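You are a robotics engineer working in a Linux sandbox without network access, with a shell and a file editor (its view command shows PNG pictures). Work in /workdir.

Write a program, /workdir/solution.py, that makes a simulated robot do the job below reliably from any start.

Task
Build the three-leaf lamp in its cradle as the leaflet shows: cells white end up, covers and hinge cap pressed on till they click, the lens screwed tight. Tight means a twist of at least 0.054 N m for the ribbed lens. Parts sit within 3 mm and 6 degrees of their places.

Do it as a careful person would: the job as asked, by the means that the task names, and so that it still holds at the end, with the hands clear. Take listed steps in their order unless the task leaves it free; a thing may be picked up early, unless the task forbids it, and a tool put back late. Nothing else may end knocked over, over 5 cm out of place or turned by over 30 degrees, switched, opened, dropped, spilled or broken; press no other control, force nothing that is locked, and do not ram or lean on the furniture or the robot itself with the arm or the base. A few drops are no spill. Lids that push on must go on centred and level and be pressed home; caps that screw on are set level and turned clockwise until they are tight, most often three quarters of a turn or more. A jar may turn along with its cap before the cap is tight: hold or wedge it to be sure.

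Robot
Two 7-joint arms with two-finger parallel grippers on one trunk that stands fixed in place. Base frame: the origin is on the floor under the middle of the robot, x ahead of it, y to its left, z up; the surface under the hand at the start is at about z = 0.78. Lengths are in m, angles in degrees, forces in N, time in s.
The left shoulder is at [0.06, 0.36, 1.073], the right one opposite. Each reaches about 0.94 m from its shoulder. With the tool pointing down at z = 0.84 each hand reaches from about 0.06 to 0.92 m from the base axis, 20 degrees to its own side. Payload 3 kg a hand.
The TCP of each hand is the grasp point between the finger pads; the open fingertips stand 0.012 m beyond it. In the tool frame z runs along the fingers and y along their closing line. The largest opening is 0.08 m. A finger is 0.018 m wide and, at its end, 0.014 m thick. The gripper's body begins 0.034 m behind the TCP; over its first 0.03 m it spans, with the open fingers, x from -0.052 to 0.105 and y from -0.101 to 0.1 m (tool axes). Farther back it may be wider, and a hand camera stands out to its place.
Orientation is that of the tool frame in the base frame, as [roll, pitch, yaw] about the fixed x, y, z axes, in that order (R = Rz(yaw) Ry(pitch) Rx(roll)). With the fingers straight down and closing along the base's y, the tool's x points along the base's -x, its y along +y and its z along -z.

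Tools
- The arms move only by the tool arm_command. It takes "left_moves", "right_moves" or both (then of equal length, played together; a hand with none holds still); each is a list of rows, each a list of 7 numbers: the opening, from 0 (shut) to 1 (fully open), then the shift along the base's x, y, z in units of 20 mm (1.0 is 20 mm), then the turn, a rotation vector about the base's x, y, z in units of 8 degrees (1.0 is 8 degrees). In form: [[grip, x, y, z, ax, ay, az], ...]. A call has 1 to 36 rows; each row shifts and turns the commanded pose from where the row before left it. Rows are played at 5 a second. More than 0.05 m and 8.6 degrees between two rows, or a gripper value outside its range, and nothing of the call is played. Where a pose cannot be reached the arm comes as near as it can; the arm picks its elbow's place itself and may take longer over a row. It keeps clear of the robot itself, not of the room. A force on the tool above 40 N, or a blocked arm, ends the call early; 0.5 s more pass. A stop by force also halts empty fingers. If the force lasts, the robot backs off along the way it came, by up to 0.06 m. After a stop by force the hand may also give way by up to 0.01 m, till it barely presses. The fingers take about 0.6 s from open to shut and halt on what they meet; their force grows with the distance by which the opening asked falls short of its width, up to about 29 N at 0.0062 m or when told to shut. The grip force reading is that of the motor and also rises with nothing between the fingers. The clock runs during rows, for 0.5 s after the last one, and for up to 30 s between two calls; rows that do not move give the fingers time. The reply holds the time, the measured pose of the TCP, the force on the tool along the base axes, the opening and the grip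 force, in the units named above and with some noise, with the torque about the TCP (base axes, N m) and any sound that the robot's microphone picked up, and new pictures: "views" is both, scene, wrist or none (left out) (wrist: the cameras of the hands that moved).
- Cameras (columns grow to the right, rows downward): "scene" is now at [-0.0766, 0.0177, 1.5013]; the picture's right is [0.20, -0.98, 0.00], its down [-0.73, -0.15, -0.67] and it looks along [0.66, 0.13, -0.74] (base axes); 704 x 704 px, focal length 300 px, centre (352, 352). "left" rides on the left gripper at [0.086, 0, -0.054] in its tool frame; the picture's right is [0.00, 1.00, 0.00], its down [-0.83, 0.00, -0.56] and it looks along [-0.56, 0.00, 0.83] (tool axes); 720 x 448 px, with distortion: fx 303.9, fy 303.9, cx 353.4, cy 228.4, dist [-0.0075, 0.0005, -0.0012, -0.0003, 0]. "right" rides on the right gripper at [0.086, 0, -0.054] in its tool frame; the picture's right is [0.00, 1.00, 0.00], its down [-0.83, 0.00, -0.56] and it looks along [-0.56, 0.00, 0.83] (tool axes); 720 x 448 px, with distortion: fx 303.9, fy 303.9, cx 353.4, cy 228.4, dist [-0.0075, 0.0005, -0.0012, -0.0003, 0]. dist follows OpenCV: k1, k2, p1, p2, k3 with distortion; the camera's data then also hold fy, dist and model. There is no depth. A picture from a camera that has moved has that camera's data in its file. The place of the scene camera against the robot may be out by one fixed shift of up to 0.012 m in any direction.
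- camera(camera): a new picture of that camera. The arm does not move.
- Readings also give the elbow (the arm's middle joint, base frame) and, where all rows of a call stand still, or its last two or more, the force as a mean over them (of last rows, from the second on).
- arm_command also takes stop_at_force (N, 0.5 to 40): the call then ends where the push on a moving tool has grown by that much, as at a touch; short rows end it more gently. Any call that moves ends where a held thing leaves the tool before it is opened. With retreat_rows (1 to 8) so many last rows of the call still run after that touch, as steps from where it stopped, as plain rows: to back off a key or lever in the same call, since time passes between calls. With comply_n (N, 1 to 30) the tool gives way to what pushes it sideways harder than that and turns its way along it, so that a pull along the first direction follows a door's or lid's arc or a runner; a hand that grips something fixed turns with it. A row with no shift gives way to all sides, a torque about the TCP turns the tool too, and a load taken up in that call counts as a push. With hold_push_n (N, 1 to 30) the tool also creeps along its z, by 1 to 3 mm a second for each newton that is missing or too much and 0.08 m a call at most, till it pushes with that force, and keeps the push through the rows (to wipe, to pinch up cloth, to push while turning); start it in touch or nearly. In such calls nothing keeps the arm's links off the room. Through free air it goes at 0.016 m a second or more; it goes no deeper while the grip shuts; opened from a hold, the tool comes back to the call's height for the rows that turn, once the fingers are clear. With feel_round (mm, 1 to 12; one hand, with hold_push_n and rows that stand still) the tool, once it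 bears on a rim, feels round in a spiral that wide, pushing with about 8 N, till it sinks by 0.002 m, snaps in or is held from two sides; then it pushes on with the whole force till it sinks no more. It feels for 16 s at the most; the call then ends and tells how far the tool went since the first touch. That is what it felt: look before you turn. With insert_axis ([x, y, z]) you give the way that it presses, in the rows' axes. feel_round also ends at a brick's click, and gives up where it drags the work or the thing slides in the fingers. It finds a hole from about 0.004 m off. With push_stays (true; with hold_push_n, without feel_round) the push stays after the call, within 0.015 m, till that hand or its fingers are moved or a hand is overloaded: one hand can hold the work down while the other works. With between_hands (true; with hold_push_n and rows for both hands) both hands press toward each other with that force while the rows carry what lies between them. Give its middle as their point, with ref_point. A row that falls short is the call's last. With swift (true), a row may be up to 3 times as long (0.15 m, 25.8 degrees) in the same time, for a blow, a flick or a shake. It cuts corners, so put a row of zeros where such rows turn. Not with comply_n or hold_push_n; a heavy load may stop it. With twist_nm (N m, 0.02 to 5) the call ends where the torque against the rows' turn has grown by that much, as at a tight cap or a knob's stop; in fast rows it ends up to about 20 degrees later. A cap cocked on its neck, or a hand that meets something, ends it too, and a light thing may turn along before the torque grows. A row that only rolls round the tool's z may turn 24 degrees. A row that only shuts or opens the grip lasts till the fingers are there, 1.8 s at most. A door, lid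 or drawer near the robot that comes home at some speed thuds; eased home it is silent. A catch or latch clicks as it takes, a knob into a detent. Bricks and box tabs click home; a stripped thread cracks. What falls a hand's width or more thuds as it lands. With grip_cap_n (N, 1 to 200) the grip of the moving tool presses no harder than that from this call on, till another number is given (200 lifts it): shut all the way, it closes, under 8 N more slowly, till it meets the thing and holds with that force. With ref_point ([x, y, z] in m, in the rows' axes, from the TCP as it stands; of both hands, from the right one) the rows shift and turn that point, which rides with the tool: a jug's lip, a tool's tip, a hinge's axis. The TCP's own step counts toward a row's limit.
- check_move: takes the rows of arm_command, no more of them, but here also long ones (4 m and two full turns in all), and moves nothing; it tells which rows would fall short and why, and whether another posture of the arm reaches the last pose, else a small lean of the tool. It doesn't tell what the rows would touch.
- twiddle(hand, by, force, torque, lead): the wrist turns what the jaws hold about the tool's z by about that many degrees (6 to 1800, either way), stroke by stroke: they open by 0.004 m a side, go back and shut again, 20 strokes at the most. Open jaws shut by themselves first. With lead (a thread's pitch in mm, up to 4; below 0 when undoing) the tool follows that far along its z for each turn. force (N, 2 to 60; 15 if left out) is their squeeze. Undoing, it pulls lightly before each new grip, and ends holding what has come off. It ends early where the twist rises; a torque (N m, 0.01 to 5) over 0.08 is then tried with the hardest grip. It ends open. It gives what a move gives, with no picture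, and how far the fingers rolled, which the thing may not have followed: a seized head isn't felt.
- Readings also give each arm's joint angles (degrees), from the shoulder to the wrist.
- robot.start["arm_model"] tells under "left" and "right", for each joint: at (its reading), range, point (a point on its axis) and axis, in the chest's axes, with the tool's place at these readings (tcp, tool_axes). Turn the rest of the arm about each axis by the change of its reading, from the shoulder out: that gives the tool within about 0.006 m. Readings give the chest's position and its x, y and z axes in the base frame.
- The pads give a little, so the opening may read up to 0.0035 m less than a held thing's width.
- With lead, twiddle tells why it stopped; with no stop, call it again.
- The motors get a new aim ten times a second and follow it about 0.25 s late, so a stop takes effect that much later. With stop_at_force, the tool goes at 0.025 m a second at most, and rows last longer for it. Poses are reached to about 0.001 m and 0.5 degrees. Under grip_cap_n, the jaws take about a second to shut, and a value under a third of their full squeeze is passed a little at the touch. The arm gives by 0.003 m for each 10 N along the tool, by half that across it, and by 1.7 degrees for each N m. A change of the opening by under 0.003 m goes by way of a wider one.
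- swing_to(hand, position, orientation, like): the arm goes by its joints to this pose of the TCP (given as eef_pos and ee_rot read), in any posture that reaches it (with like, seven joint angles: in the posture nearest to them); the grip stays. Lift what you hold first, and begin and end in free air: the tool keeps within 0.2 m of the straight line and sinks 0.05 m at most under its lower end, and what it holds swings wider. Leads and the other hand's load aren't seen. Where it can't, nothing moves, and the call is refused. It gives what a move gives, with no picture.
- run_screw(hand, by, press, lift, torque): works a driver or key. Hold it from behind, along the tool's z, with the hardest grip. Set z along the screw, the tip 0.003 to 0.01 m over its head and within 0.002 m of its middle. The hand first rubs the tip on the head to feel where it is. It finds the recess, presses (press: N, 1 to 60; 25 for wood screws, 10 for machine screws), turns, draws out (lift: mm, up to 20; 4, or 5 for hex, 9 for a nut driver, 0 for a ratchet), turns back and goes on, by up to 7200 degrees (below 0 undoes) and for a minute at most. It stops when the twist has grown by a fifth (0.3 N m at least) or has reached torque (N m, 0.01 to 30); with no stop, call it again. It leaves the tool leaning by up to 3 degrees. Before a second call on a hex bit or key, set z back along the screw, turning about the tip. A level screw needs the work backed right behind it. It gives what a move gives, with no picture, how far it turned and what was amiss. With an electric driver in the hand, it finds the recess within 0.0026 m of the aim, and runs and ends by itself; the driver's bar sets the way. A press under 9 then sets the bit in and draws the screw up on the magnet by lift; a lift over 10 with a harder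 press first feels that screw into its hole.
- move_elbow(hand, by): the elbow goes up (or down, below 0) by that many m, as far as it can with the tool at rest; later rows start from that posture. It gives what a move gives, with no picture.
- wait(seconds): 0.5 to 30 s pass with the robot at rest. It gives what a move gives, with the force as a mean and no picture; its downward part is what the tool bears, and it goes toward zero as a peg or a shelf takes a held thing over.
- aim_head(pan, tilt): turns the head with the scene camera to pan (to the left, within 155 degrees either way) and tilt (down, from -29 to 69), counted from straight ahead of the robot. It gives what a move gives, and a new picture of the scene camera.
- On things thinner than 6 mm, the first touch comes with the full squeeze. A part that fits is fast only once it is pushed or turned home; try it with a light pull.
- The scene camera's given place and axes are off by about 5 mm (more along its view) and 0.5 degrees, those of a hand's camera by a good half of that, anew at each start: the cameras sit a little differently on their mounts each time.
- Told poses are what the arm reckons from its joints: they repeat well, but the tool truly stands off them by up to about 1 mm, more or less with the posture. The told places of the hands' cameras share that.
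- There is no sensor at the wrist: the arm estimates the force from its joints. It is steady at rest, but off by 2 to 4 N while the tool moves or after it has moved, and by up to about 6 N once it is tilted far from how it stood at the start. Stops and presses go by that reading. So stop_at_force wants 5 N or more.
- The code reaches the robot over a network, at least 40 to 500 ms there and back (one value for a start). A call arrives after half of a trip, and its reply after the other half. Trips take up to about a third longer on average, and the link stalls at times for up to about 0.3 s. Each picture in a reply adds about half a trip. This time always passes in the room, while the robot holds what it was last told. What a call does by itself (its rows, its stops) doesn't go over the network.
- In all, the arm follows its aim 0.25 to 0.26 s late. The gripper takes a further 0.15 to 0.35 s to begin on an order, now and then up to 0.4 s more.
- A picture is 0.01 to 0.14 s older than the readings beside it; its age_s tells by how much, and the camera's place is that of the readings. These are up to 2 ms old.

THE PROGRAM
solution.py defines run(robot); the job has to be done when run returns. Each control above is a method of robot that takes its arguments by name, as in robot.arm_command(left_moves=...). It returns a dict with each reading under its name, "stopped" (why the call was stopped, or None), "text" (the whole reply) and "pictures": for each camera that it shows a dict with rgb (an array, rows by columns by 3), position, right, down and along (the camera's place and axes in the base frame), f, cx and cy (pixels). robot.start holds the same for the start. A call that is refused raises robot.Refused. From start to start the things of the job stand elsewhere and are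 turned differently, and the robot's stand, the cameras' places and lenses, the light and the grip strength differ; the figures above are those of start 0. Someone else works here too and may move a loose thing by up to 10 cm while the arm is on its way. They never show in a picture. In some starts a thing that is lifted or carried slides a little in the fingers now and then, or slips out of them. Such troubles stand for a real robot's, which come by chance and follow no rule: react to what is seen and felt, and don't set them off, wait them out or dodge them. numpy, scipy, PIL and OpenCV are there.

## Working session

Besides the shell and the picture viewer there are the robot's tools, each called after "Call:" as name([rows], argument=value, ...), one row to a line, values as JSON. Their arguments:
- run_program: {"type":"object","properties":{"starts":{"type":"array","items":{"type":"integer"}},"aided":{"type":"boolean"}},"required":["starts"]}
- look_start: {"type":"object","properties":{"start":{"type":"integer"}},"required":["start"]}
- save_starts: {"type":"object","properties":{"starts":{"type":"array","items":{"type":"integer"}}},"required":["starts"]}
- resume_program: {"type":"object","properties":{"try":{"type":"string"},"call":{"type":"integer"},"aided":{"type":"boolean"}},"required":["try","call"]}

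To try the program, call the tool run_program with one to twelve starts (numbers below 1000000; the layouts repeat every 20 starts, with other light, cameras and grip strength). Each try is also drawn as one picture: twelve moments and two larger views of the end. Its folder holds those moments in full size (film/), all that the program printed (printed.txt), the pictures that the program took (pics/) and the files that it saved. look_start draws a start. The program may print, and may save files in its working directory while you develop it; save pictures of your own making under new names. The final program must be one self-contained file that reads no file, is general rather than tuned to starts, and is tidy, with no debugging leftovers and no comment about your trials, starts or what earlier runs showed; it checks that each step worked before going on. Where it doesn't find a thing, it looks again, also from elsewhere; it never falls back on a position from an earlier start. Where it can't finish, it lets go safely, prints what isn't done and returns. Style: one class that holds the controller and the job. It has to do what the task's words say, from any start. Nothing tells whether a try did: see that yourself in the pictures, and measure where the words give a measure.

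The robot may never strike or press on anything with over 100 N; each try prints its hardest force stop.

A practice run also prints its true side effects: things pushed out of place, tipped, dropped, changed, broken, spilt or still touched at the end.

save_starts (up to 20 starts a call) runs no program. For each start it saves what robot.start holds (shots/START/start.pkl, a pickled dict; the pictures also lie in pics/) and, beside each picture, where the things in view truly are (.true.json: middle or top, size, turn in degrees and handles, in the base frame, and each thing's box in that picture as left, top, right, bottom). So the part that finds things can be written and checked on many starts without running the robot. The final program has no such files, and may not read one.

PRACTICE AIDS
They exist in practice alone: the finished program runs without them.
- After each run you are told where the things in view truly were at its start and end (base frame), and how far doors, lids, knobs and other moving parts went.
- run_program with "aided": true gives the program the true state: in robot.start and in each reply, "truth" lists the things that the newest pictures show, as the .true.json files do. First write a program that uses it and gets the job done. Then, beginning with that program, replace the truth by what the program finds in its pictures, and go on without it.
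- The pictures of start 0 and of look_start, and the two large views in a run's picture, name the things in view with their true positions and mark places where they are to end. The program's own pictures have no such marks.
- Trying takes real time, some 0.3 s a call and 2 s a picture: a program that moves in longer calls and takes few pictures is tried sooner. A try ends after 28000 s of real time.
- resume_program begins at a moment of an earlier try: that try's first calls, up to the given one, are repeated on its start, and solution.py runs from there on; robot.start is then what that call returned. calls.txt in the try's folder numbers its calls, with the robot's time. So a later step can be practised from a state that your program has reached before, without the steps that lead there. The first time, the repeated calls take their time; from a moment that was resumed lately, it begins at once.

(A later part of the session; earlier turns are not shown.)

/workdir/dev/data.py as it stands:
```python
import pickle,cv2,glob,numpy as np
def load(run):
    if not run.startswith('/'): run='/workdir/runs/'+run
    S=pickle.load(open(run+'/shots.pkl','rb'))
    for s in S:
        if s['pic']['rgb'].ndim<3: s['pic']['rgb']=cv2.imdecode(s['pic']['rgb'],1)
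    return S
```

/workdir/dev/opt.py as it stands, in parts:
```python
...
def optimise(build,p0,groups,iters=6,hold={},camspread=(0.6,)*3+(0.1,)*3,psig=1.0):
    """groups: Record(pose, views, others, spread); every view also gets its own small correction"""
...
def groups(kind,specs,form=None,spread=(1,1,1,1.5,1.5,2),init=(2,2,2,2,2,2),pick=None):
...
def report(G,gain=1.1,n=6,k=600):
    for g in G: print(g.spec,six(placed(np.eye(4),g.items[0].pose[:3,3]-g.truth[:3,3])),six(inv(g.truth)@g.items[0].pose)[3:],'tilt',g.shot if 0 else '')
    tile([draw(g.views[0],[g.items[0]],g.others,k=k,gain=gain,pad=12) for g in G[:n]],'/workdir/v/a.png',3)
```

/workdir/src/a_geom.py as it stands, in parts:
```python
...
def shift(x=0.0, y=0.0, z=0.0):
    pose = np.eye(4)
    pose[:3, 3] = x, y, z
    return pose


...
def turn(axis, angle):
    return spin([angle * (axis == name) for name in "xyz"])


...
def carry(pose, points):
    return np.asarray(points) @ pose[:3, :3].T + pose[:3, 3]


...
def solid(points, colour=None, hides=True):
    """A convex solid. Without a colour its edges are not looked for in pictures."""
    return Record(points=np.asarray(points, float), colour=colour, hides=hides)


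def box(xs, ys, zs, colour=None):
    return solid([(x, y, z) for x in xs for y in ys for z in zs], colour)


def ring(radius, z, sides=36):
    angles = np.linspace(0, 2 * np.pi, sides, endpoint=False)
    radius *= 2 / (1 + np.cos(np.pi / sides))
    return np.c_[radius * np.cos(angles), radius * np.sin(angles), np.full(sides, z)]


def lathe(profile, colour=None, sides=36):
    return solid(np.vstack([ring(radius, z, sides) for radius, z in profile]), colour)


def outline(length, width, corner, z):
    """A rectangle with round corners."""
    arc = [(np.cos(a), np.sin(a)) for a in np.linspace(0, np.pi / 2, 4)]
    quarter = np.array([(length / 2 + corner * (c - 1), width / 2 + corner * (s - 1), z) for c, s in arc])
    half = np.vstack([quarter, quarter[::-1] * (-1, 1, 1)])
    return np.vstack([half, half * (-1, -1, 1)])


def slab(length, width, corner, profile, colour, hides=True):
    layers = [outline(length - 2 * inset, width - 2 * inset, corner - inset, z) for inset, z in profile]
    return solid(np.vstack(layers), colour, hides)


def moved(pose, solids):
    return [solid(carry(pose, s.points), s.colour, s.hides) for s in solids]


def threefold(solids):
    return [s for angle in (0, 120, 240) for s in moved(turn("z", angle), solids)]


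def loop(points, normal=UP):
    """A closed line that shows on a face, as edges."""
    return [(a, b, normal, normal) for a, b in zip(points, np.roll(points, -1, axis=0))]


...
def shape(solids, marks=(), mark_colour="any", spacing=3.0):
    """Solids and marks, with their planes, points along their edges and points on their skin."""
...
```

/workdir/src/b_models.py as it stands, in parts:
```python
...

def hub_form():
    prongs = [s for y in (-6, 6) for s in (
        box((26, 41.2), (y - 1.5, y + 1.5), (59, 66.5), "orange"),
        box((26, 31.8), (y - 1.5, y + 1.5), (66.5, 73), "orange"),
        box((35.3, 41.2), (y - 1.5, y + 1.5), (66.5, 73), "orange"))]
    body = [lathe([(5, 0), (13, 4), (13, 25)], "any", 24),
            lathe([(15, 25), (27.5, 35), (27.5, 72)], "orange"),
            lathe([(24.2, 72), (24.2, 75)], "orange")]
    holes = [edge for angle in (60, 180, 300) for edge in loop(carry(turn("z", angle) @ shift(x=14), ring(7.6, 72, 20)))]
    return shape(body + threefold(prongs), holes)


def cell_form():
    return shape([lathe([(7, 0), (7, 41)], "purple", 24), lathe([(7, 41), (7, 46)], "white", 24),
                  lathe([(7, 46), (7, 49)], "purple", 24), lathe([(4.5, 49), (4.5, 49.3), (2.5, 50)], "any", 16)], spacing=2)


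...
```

View /workdir/v/a.png

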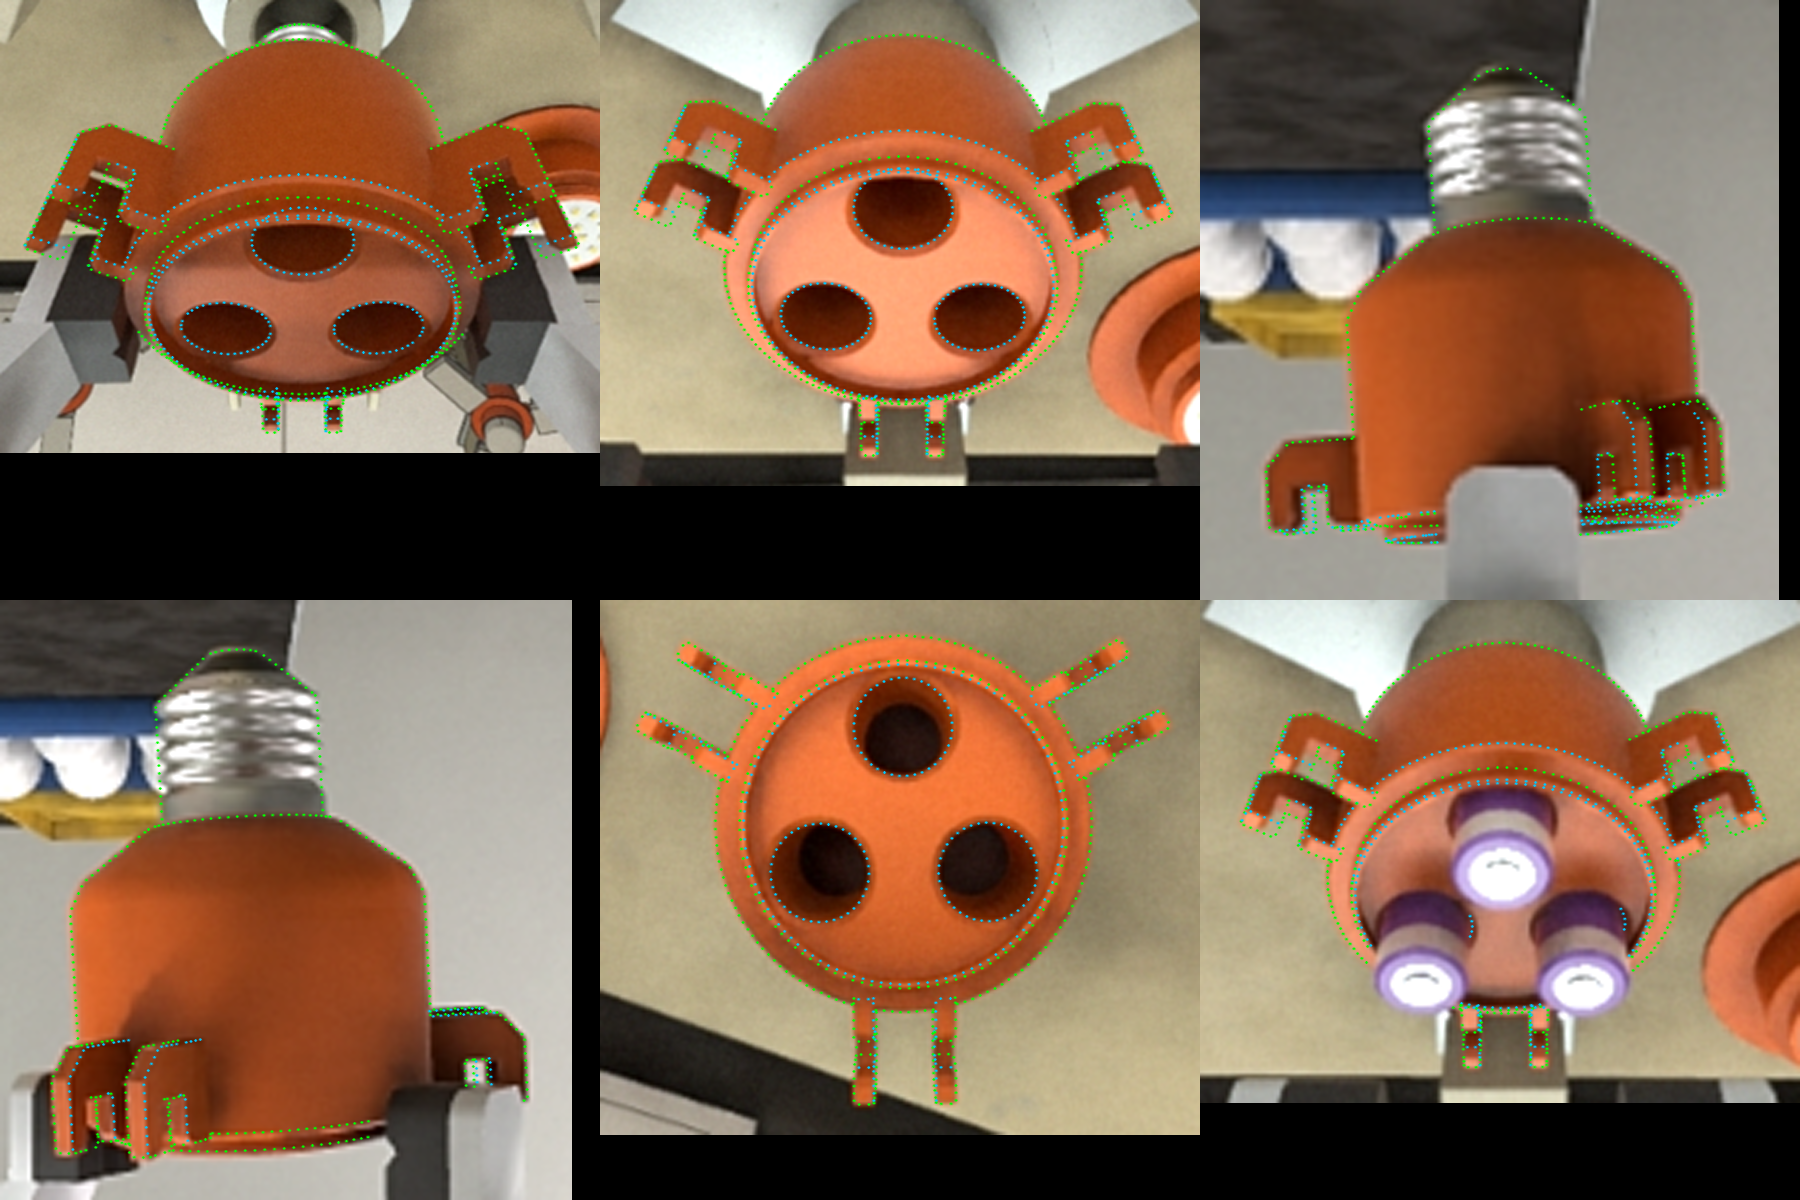

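```bash
cd /workdir; python3 - <<'E'
s=open('src/b_models.py').read()
a=s.index('def hub_form'); b=s.index('def cell_form')
s=s[:a]+'''def hub_form():
    fork = []
    for ys in ((4.6, 7.5), (-7.5, -4.6)):
        foot = [(x, y, z) for y in ys for x, z in ((26, 58.6), (37.7, 58.6), (41.5, 62.4), (41.5, 65.6), (26, 65.6))]
        fork += [solid(foot, "orange"), box((26, 32.2), ys, (65.6, 72.4), "orange"), box((36, 41.5), ys, (65.6, 72.4), "orange")]
    body = [(15.2, 27), (25.7, 34.8), (28, 39.4), (28, 71.8)]
    holes = [edge for angle in (60, 180, 300) for edge in loop(carry(turn("z", angle) @ shift(x=14.5), ring(7.4, 71.8, 20)))]
    return shape([lathe([(4.5, 0), (12.9, 7.5), (12.9, 27)], "any", 24), lathe(body, sides=18, scale=0.985),
                  lathe(body + [(24.2, 75)], "orange", hides=False), *threefold(fork)], holes + loop(ring(22.9, 75)))


'''+s[b:]
s=s.replace('lathe(body, sides=18, scale=0.985)','lathe(body)')
open('src/b_models.py','w').write(s)
s=open('src/a_geom.py').read()
s=s.replace('''def lathe(profile, colour=None, sides=36):
    return solid(np.vstack([ring(radius, z, sides) for radius, z in profile]), colour)''','''def lathe(profile, colour=None, sides=36, hides=True):
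    return solid(np.vstack([ring(radius, z, sides) for radius, z in profile]), colour, hides)''')
open('src/a_geom.py','w').write(s)
E
cd dev; cat > t8.py <<'E'
from opt import *
which=sys.argv[1]; hold={}; gain=1.1; kw={}
if which=='leaf':
    def build(p):
        walls = [box((-41, 41), (17.5 * s, 19.5 * s), (1, 12.5)) for s in (-1, 1)]
        walls += [box((39.5 * s, 41.5 * s), (-18, 18), (1, 12.5)) for s in (-1, 1)]
        pin = moved(shift(p.px, 0, p.pz) @ turn("x", 90), [lathe([(1.5, -p.pl), (1.5, p.pl)], "any", 12)])
        tab=solid([(x,y,z) for y in(-p.ty,p.ty) for x,z in((41.9,p.t0),(p.tx-p.tc,p.t0),(p.tx,p.t0+p.tc),(p.tx,p.t1-p.tc),(p.tx-p.tc,p.t1),(41.9,p.t1))],"dark")
        return shape([slab(p.L, p.W, p.c, [(p.b0, 0),(p.b0*.3,p.b0*.3), (0, p.b0), (0, 13-p.b1),(p.b1*.3,13-p.b1*.3), (p.b1, 13)], "dark", hides=False),
                  box((-40, 40), (-18, 18), (0.5, 3)), tab, *walls, *pin], loop(outline(p.Li, p.Wi, 1.5, 12.8)),spacing=None)
    p0=dict(px=51.5,pz=7,pl=9,ty=3.5,t0=3.5,t1=10.5,tx=55,tc=1.5,L=84,W=40,c=4,b0=1.2,b1=1.2,Li=78,Wi=34); hold=dict(L=.05,W=.05); gain=1.8
    specs=['005:12','005:13','005:15','005:16','005:18','005:19','007:0','007:1','005:14','005:17','005:20','003:13,14,15,16','012_start23:12','012_start28:12','012_start24:12']
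if which=='cell':
    def build(p): return shape([lathe([(p.r-.3,0),(p.r,.4), (p.r, p.b0)], "purple", 24), lathe([(p.r, p.b0), (p.r, p.b1)], "white", 24),
                  lathe([(p.r, p.b1), (p.r, p.t-.4),(p.r-.4,p.t)], "purple", 24)],loop(ring(p.m,p.t,20)),spacing=None)
    p0=dict(r=7,b0=42,b1=46.5,t=49,m=4.8); hold=dict(r=.02)
    specs=['005:3','005:4','005:7','005:10','005:5','005:11','005:6','005:9','003:18,19','012_start28:11']
if which=='strip':
    def build(p):
        return shape([box((-p.L, p.L), (-p.W, p.W), (0, p.t), "white"), solid([(x*(p.cx-i),y*(p.cy-i),z) for x in(-1,1) for y in(-1,1) for i,z in((0,p.t),(0,p.ct-.5),(.5,p.ct))], "dark")],spacing=None)
    p0=dict(L=37,W=15,t=1.6,cx=4,cy=6,ct=5); hold=dict(L=.03)
    specs=['007:5','007:6','007:8','007:9','008:0','008:1','003:20,21','007:7','007:10']
if which=='cover':
    def build(p):
        return shape([slab(p.L, p.W, p.c, [(p.b0, p.z),(p.b0*.3,p.z+p.b0*.3), (0, p.z+p.b0), (0, 13-p.b1),(p.b1*.3,13-p.b1*.3), (p.b1, 13)], "white"),slab(p.l,p.w,2,[(0,0),(0,p.z)],"white")],spacing=None)
    p0=dict(L=84,W=40,c=4,b0=1,b1=2,z=4,l=76,w=32); hold=dict(L=.05,W=.05)
    specs=['008:3','008:4','008:5','008:6','009:0','009:1','009:3','003:24,25','012_start23:22','012_start28:21']
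if which=='cap':
    def build(p):
        return shape([lathe([(41, 0), (41, p.f)], "orange", 48), lathe([(p.r, p.f), (p.r, p.z-p.c),(p.r-p.c,p.z)], "orange"),
                  lathe([(p.rt, p.z), (p.rt, p.zt)], "orange")],loop(ring(p.rd, p.zd)),spacing=None)
    p0=dict(f=2.5,r=27,z=18,c=1,rt=21.5,zt=26,rd=19,zd=26)
    specs=['010:0','010:2','010:3','010:4','010:6','009:5,6','010:1','010:5','004:18','003:17']
if which=='lens':
    def build(p):
        return shape([lathe([(p.r, 0), (p.r, p.z0), (p.r1, p.z1), (19, p.z2), (11, p.z3), (3, p.z4)], "white")],spacing=None)
    p0=dict(r=25.5,z0=17,r1=23.8,z1=20.5,z2=23.5,z3=25.3,z4=26); hold=dict(r=.05,r1=.05)
    specs=['010:8','010:9','010:10','010:11','010:7','011:1','010:12','011:5','003:22,23']
G=groups(which,specs,build(Record(**p0)),**kw)
optimise(build,p0,G,7,hold=hold,camspread=(.3,)*3+(.05,)*3,psig=1.0)
report(G,gain); os.rename('/workdir/v/a.png',f'/workdir/v/{which}.png')
E
export OMP_NUM_THREADS=1 OPENBLAS_NUM_THREADS=1; (python3 t8.py leaf > /tmp/leaf.txt 2>&1; python3 t8.py cell > /tmp/cell.txt 2>&1;python3 t8.py strip > /tmp/strip.txt 2>&1) & (python3 t8.py cover > /tmp/cover.txt 2>&1; python3 t8.py cap > /tmp/cap.txt 2>&1; python3 t8.py lens > /tmp/lens.txt 2>&1); wait; for k in leaf cell strip cover cap lens; do echo == $k; sed 's/ 0\.    0\.    0\.  \]/]/; s/ tilt//' /tmp/$k.txt; done
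```

```text
== leaf
med|r| 0.28 support 0.79 px=50.79(0.09) pz=7.54(0.07) pl=9.10(0.09) ty=3.81(0.04) t0=4.03(0.39) t1=11.69(0.12) tx=54.86(0.19) tc=0.71(0.34) L=84.02(0.05) W=40.03(0.04) c=4.54(0.13) b0=2.72(0.13) b1=0.70(0.09) Li=77.42(0.10) Wi=33.39(0.05)
005:12 [-0.09  0.07  1.09 ] [-0.06  0.35  0.11] 
005:13 [0.54 0.82 0.69 0.   0.   0.  ] [-0.16  0.77 -0.08] 
005:15 [0.67 0.19 0.32 0.   0.   0.  ] [0.2  0.4  0.26] 
005:16 [0.43 0.05 0.44 0.   0.   0.  ] [-0.34  0.69  0.01] 
005:18 [-0.02  0.72  1.6  ] [-0.53  0.26  0.31] 
005:19 [ 1.    0.19 -0.03 ] [-0.33  0.28 -0.04] 
007:0 [ 0.36 -0.42  0.38 ] [ 0.35 -6.5  -0.4 ] 
007:1 [ 0.69 -1.01  0.07 ] [-0.76 -6.34 -0.33] 
005:14 [ 0.11 -0.09 -0.38 ] [ 0.03 -3.29 -0.39] 
005:17 [ 1.32 -0.68 -0.39 ] [ 0.22 -4.28 -0.22] 
005:20 [0.72 0.3  0.69 0.   0.   0.  ] [-0.28  0.62 -0.01] 
003:13,14,15,16 [-0.1   0.72  0.32 ] [-0.58  0.52  0.14] 
012_start23:12 [-0.39  0.86  0.27 ] [-3.01 -0.15 -0.23] 
012_start28:12 [-0.39  0.47  0.34 ] [-3.94 -0.01 -0.51] 
012_start24:12 [ 1.28  0.27 -0.21 ] [-10.32   3.21   0.87] 
== cell
med|r| 0.21 support 0.65 r=6.99(0.02) b0=42.13(0.27) b1=46.94(0.28) t=49.04(0.24) m=4.63(0.06)
005:3 [ 0.3  -0.5   1.53 ] [-0.14 -0.49 -0.  ] 
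005:4 [ 0.13 -0.34  2.2  ] [-0.52 -0.81 -0.27] 
005:7 [0.58 0.07 1.32 0.   0.   0.  ] [-1.69  0.18 -0.09] 
005:10 [ 0.18 -0.39  2.69 ] [-0.01 -0.12 -0.05] 
005:5 [-1.32 -1.83 -0.22 ] [-6.26  1.11  0.08] 
005:11 [ 1.11  0.14 -1.28 ] [-1.59  0.21  0.04] 
005:6 [-0.02  0.85  1.06 ] [-0.77  0.34  0.16] 
005:9 [0.65 0.11 1.99 0.   0.   0.  ] [0.11 0.05 0.02] 
003:18,19 [-1.02  0.44  0.48 ] [-1.4   0.57  0.03] 
012_start28:11 [14.83  8.89  6.13 ] [-18.05  34.82  -0.25] 
== strip
Traceback (most recent call last):
  File "/workdir/dev/t8.py", line 39, in <module>
    G=groups(which,specs,build(Record(**p0)),**kw)
  File "/workdir/dev/opt.py", line 51, in groups
    v=V[0]; T=truththings(v)
              ~~~~~~~~~~~^^^
  File "/workdir/dev/lib.py", line 82, in truththings
    k,T=truthpose(t)
        ~~~~~~~~~^^^
  File "/workdir/dev/lib.py", line 74, in truthpose
    k=t['name'].split()[-1]; c=np.array(t['centre'])*1000; yaw=t['yaw']
                                                               ~^^^^^^^
KeyError: 'yaw'
== cover
Traceback (most recent call last):
  File "/workdir/dev/t8.py", line 39, in <module>
    G=groups(which,specs,build(Record(**p0)),**kw)
  File "/workdir/dev/opt.py", line 51, in groups
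    v=V[0]; T=truththings(v)
              ~~~~~~~~~~~^^^
  File "/workdir/dev/lib.py", line 82, in truththings
    k,T=truthpose(t)
        ~~~~~~~~~^^^
  File "/workdir/dev/lib.py", line 74, in truthpose
    k=t['name'].split()[-1]; c=np.array(t['centre'])*1000; yaw=t['yaw']
                                                               ~^^^^^^^
KeyError: 'yaw'
== cap
med|r| 0.18 support 0.76 f=1.91(0.06) r=26.92(0.03) z=19.03(0.13) c=-0.19(0.06) rt=22.13(0.03) zt=25.63(0.07) rd=19.60(0.02) zd=26.33(0.06)
010:0 [0.19 0.11 1.12 0.   0.   0.  ] [ 0.08 -0.4   0.04] 
010:2 [-0.07  0.8  -0.55 ] [-0.62 -0.24  0.02] 
010:3 [-0.45  1.   -1.11 ] [-0.78 -0.17 -0.07] 
010:4 [0.92 0.62 1.42 0.   0.   0.  ] [-0.23 -0.51 -0.43] 
010:6 [ 0.55 -0.23  1.25 ] [ 0.05 -0.06  0.02] 
009:5,6 [0.69 0.68 1.09 0.   0.   0.  ] [ 0.14 -0.24  0.18] 
010:1 [0.24 0.62 1.02 0.   0.   0.  ] [-0.08 -0.43 -0.09] 
010:5 [ 0.68 -0.07  1.39 ] [-0.22 -0.6  -0.25] 
004:18 [1.33 0.3  0.94 0.   0.   0.  ] [0.15 0.11 0.24] 
003:17 [0.17 0.33 0.56 0.   0.   0.  ] [0.1  0.04 0.21] 
== lens
Traceback (most recent call last):
  File "/workdir/dev/t8.py", line 39, in <module>
    G=groups(which,specs,build(Record(**p0)),**kw)
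  File "/workdir/dev/opt.py", line 51, in groups
    v=V[0]; T=truththings(v)
              ~~~~~~~~~~~^^^
  File "/workdir/dev/lib.py", line 82, in truththings
    k,T=truthpose(t)
        ~~~~~~~~~^^^
  File "/workdir/dev/lib.py", line 74, in truthpose
    k=t['name'].split()[-1]; c=np.array(t['centre'])*1000; yaw=t['yaw']
                                                               ~^^^^^^^
KeyError: 'yaw'
```

```bash
cd /workdir/dev; sed -i "s/yaw=t\['yaw'\]/yaw=t.get('yaw',0)/" lib.py; export OMP_NUM_THREADS=1 OPENBLAS_NUM_THREADS=1; (python3 t8.py strip > /tmp/strip.txt 2>&1) & (python3 t8.py cover > /tmp/cover.txt 2>&1;  python3 t8.py lens > /tmp/lens.txt 2>&1); wait; for k in strip cover lens; do echo == $k; sed 's/ 0\.    0\.    0\.  \]/]/; s/ 0\.   0\.   0\.  \]/]/; s/ tilt//' /tmp/$k.txt; done; python3 - <<'E'
from PIL import Image
import numpy as np,cv2
ims=[np.array(Image.open(f'/workdir/v/{k}.png')) for k in ('leaf','cell','strip','cover','cap','lens')]
def row(i,k): return cv2.resize(i[:i.shape[0]//2] if k==0 else i[i.shape[0]//2:],None,fx=1,fy=1)
W=1800
def pad(i): o=np.zeros((i.shape[0],W,3),np.uint8); o[:,:i.shape[1]]=i[:,:W]; return o
Image.fromarray(np.vstack([pad(row(ims[0],0)),pad(row(ims[1],0)),pad(row(ims[2],0))])).save('/workdir/v/a.png')
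Image.fromarray(np.vstack([pad(row(ims[3],0)),pad(row(ims[4],0)),pad(row(ims[5],0))])).save('/workdir/v/b.png')
E
```

```text
== strip
Traceback (most recent call last):
  File "/workdir/dev/t8.py", line 39, in <module>
    G=groups(which,specs,build(Record(**p0)),**kw)
  File "/workdir/dev/opt.py", line 51, in groups
    v=V[0]; T=truththings(v)
      ~^^^
IndexError: list index out of range
== cover
Traceback (most recent call last):
  File "/workdir/dev/t8.py", line 39, in <module>
    G=groups(which,specs,build(Record(**p0)),**kw)
  File "/workdir/dev/opt.py", line 51, in groups
    v=V[0]; T=truththings(v)
      ~^^^
IndexError: list index out of range
== lens
Traceback (most recent call last):
  File "/workdir/dev/t8.py", line 39, in <module>
    G=groups(which,specs,build(Record(**p0)),**kw)
  File "/workdir/dev/opt.py", line 51, in groups
    v=V[0]; T=truththings(v)
      ~^^^
IndexError: list index out of rangeTraceback (most recent call last):
  File "<stdin>", line 3, in <module>
    fp = builtins.open(filename, "rb")
FileNotFoundError: [Errno 2] No such file or directory: '/workdir/v/strip.png'
```

View /workdir/v/a.png

```text
The path /workdir/v/a.png does not exist. Please provide a valid path.
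```

View /workdir/v/b.png

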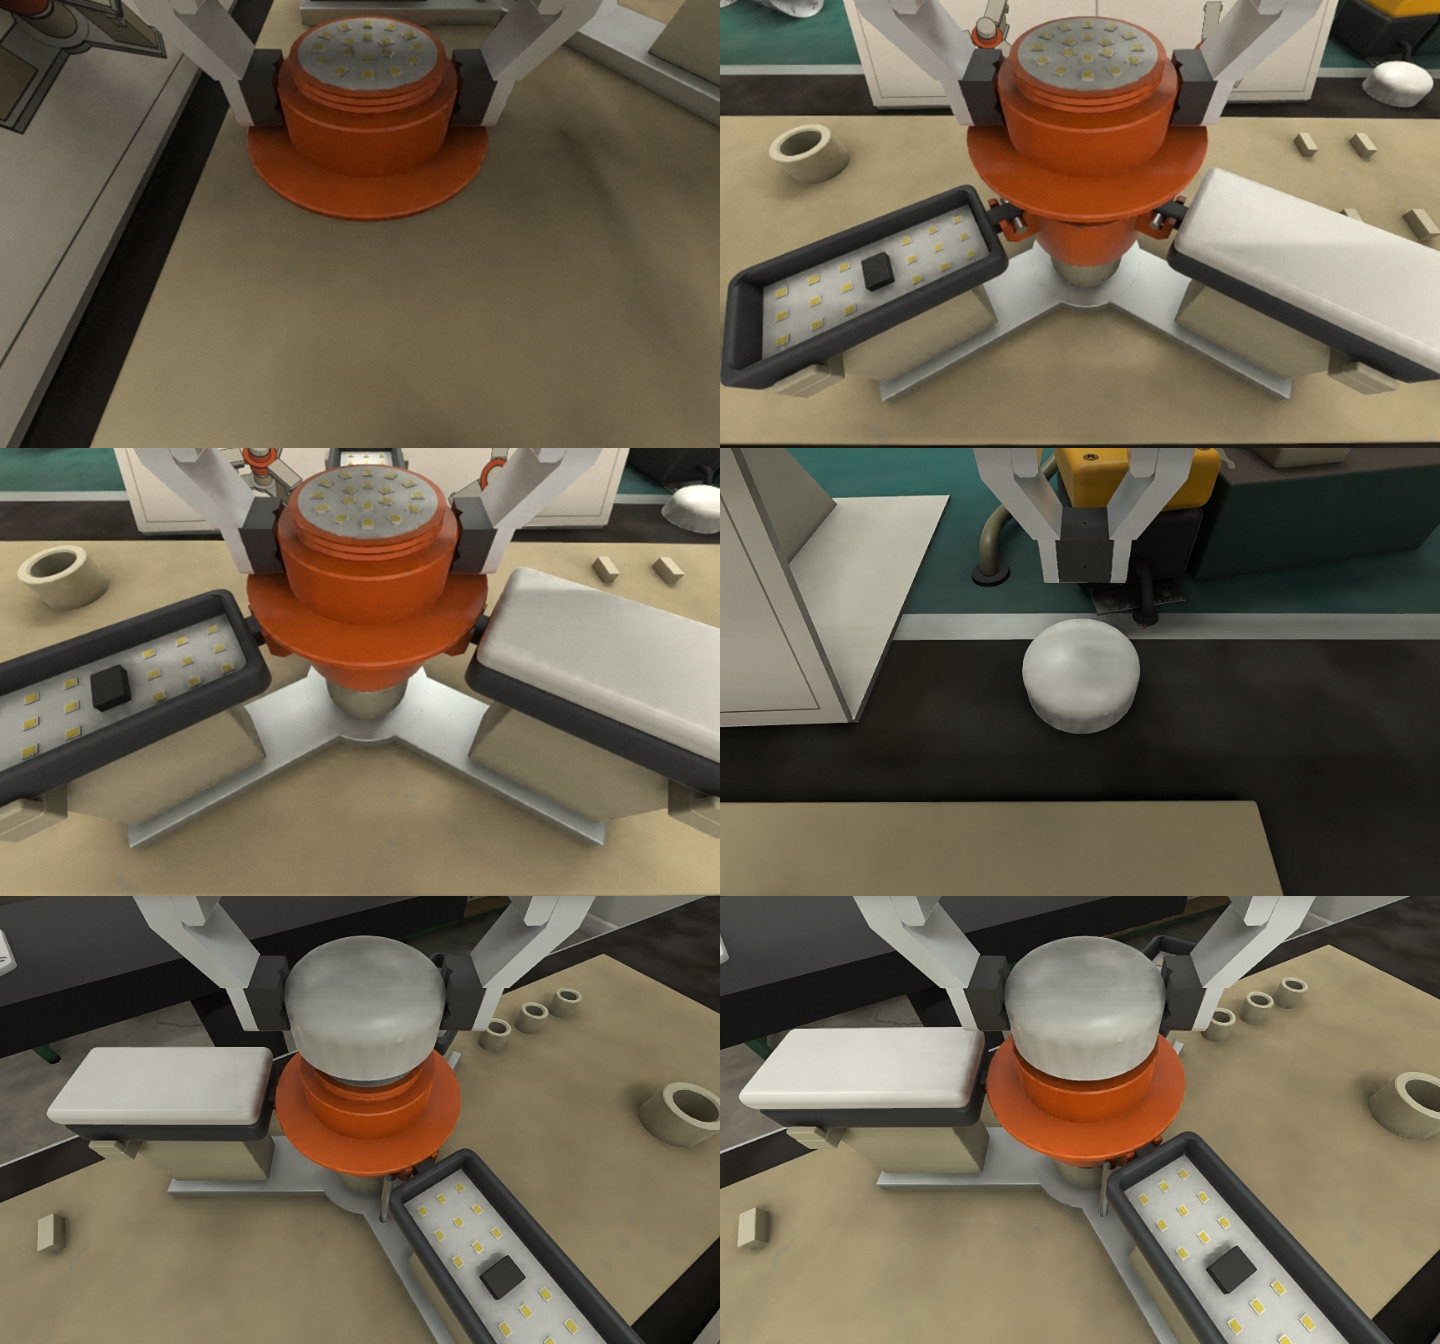

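```bash
cd /workdir; ls; ls src dev runs; wc -l src/* dev/*.py; cat src/a_geom.py
```

```text
dev
pics
runs
shots
solution.py
src
start0
v
dev:
ba.py
base.py
cal0.pkl
cal12.pkl
data.py
e0.py
e1.py
e2.py
lib.py
meas.py
mont.py
mount_start0.pkl
mount_start12.pkl
mount_start23.pkl
mount_start24.pkl
mount_start28.pkl
mount_start37.pkl
opt.py
sh.py
t1.py
t2.py
t3.py
t4.py
t5.py
t6.py
t7.py
t8.py

runs:
002_start0
003_start0
004_start12
005_start12
006_start12
007_start12
008_start12
009_start12
010_start12
011_start12
012_start20
012_start23
012_start24
012_start28
012_start37
012_start39

src:
a_geom.py
b_models.py
c_vision.py
  218 src/a_geom.py
   91 src/b_models.py
  177 src/c_vision.py
   33 dev/ba.py
   71 dev/base.py
    7 dev/data.py
   24 dev/e0.py
    8 dev/e1.py
   31 dev/e2.py
   84 dev/lib.py
   57 dev/meas.py
   13 dev/mont.py
   62 dev/opt.py
    8 dev/sh.py
   18 dev/t1.py
    5 dev/t2.py
   18 dev/t3.py
   20 dev/t4.py
   26 dev/t5.py
    9 dev/t6.py
   15 dev/t7.py
   41 dev/t8.py
 1036 total
"""Builds the three-leaf lamp in its cradle with two arms and their hand cameras.

Lengths are in mm and angles in degrees. A pose is a 4 x 4 matrix in the base frame.
Every part is modelled as a few convex solids; the same models serve to find the parts in
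pictures, to measure how they sit in the fingers, and to keep the hands clear of things.
"""
from functools import lru_cache
from types import SimpleNamespace as Record

import cv2
import numpy as np
from numpy.linalg import inv, norm
from scipy.spatial import ConvexHull
from scipy.spatial.transform import Rotation


# ---------------------------------------------------------------- poses

def shift(x=0.0, y=0.0, z=0.0):
    pose = np.eye(4)
    pose[:3, 3] = x, y, z
    return pose


def spin(vector):
    """The turn about the origin by a rotation vector."""
    pose = np.eye(4)
    pose[:3, :3] = cv2.Rodrigues(np.radians(np.asarray(vector, float)))[0]
    return pose


def turn(axis, angle):
    return spin([angle * (axis == name) for name in "xyz"])


def rotvec(pose):
    return Rotation.from_matrix(pose[:3, :3]).as_rotvec(degrees=True)


def carry(pose, points):
    return np.asarray(points) @ pose[:3, :3].T + pose[:3, 3]


def placed(pose, point):
    """The orientation of pose, at point."""
    return shift(*(np.asarray(point) - pose[:3, 3])) @ pose


def angle_between(a, b):
    return np.degrees(np.arctan2(norm(np.cross(a, b)), np.dot(a, b)))


def unit(vectors):
    return vectors / np.maximum(norm(vectors, axis=-1, keepdims=True), 1e-9)


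def heading(vector):
    return np.degrees(np.arctan2(vector[1], vector[0]))


def wrap(angle, period=360.0):
    return (angle + period / 2) % period - period / 2


def upright(pose):
    """The pose turned the shortest way till its z points up."""
    axis = unit(np.cross(pose[:3, 2], UP))
    return placed(spin(axis * angle_between(pose[:3, 2], UP)) @ pose, pose[:3, 3])


UP = np.array([0.0, 0.0, 1.0])
DOWN = turn("y", 180)


# ---------------------------------------------------------------- solids

COLOURS = ["any", "orange", "purple", "white", "dark", "tan"]


def solid(points, colour=None, hides=True):
    """A convex solid. Without a colour its edges are not looked for in pictures."""
    return Record(points=np.asarray(points, float), colour=colour, hides=hides)


def box(xs, ys, zs, colour=None):
    return solid([(x, y, z) for x in xs for y in ys for z in zs], colour)


def ring(radius, z, sides=36):
    angles = np.linspace(0, 2 * np.pi, sides, endpoint=False)
    radius *= 2 / (1 + np.cos(np.pi / sides))
    return np.c_[radius * np.cos(angles), radius * np.sin(angles), np.full(sides, z)]


def lathe(profile, colour=None, sides=36, hides=True):
    return solid(np.vstack([ring(radius, z, sides) for radius, z in profile]), colour, hides)


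def outline(length, width, corner, z):
    """A rectangle with round corners."""
    arc = [(np.cos(a), np.sin(a)) for a in np.linspace(0, np.pi / 2, 4)]
    quarter = np.array([(length / 2 + corner * (c - 1), width / 2 + corner * (s - 1), z) for c, s in arc])
    half = np.vstack([quarter, quarter[::-1] * (-1, 1, 1)])
    return np.vstack([half, half * (-1, -1, 1)])


def slab(length, width, corner, profile, colour, hides=True):
    layers = [outline(length - 2 * inset, width - 2 * inset, corner - inset, z) for inset, z in profile]
    return solid(np.vstack(layers), colour, hides)


def moved(pose, solids):
    return [solid(carry(pose, s.points), s.colour, s.hides) for s in solids]


def threefold(solids):
    return [s for angle in (0, 120, 240) for s in moved(turn("z", angle), solids)]


def loop(points, normal=UP):
    """A closed line that shows on a face, as edges."""
    return [(a, b, normal, normal) for a, b in zip(points, np.roll(points, -1, axis=0))]


def hull_edges(hull):
    for face, neighbours in enumerate(hull.neighbors):
        for corner, other in enumerate(neighbours):
            first, second = hull.equations[[face, other], :3]
            if other > face and first @ second < 0.99999:
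                a, b = hull.points[np.delete(hull.simplices[face], corner)]
                yield a, b, first, second


def edge_points(edges, colour):
    """Rows of point, step along the edge, the normals of its two faces, and colour."""
    rows = [np.empty((0, 13))]
    for a, b, first, second in edges:
        count = max(1, round(norm(b - a) / 1.2))
        points = a + np.outer((np.arange(count) + 0.5) / count, b - a)
        rows.append(np.c_[points, np.tile(np.r_[(b - a) / count, first, second, COLOURS.index(colour)], (count, 1))])
    return np.vstack(rows)


def flush(rows, hull):
    """Which edge points show no edge, because the hull carries one of their faces on."""
    def inside(one, two):
        points = rows[:, :3] + 0.3 * (one * rows[:, 6:9] + two * rows[:, 9:12])
        return (points @ hull.equations[:, :3].T + hull.equations[:, 3]).max(1) < 0

    return (inside(1, -1) | inside(-1, 1)) & ~inside(1, 1)


def skin(hull, spacing):
    """Points spread over the faces of a hull."""
    points = []
    for corners in hull.points[hull.simplices]:
        apex = np.argmax(norm(np.roll(corners, 1, 0) - np.roll(corners, -1, 0), axis=1))
        a, b, c = np.roll(corners, -apex, 0)
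        u, v = np.meshgrid(*(np.linspace(0, 1, int(norm(p - a) / spacing) + 2) for p in (b, c)))
        points.append(a + np.c_[u[u + v < 1.001], v[u + v < 1.001]] @ np.array([b - a, c - a]))
    points = np.vstack(points)
    return points[np.unique((points / (0.6 * spacing)).round(), axis=0, return_index=True)[1]]


def shape(solids, marks=(), mark_colour="any", spacing=3.0):
    """Solids and marks, with their planes, points along their edges and points on their skin."""
    hulls = [ConvexHull(s.points) for s in solids]
    rows = [edge_points(marks, mark_colour)]
    for s, hull in zip(solids, hulls):
        if s.colour:
            own = edge_points(hull_edges(hull), s.colour)
            for other, other_hull in zip(solids, hulls):
                if other is not s and other.colour == s.colour:
                    own = own[~flush(own, other_hull)]
            rows.append(own)
    rows = np.vstack(rows)
    bend = (rows[:, 6:9] * rows[:, 9:12]).sum(1)
    planes = [np.unique(hull.equations.round(4), axis=0) for s, hull in zip(solids, hulls) if s.hides]
    corners = np.vstack([s.points for s in solids])
    middle = (corners.min(0) + corners.max(0)) / 2
    return Record(
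        solids=solids, corners=corners, middle=middle, radius=norm(corners - middle, axis=1).max(),
        planes=np.vstack(planes).astype(np.float32), starts=np.cumsum([0] + [len(p) for p in planes[:-1]]),
        points=rows[:, :3], steps=rows[:, 3:6], first=rows[:, 6:9], second=rows[:, 9:12], colours=rows[:, 12],
        sharp=(bend < 0.6) | (bend > 0.99999),
        skin=np.vstack([skin(hull, spacing) for hull in hulls]) if spacing else corners)


def thing(kind, form, pose):
    return Record(kind=kind, form=form, pose=pose)


def centre(item):
    return carry(item.pose, item.form.middle)


def distances(form, points):
    """How far points (in the frame of the form) lie outside it; negative inside."""
    heights = points.astype(np.float32) @ form.planes[:, :3].T + form.planes[:, 3]
    return np.maximum.reduceat(heights, form.starts, axis=1).min(1)


def hidden(points, eye, item, margin):
    """Which points the item, grown by margin, hides from the eye."""
    back = inv(item.pose)
    points, eye, form = carry(back, points), carry(back, eye), item.form
    rays, to_middle = points - eye, form.middle - eye
    along = np.clip(rays @ to_middle / (rays * rays).sum(1), 0, 1)
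    result = norm(along[:, None] * rays - to_middle, axis=1) < form.radius + 1
    if result.any():
        near = points[result].astype(np.float32) @ form.planes[:, :3].T + form.planes[:, 3] - margin
        far = (form.planes[:, :3] @ eye + form.planes[:, 3] - margin).astype(np.float32)
        cross = near / np.where(near == far, 1, near - far)
        enter = np.where(near > 0, np.where(far > 0, 2, cross), 0)
        leave = np.where(far > 0, np.where(near > 0, -1, cross), 1)
        result[result] = (np.maximum.reduceat(enter, form.starts, axis=1)
                          < np.minimum.reduceat(leave, form.starts, axis=1)).any(1)
    return result
```

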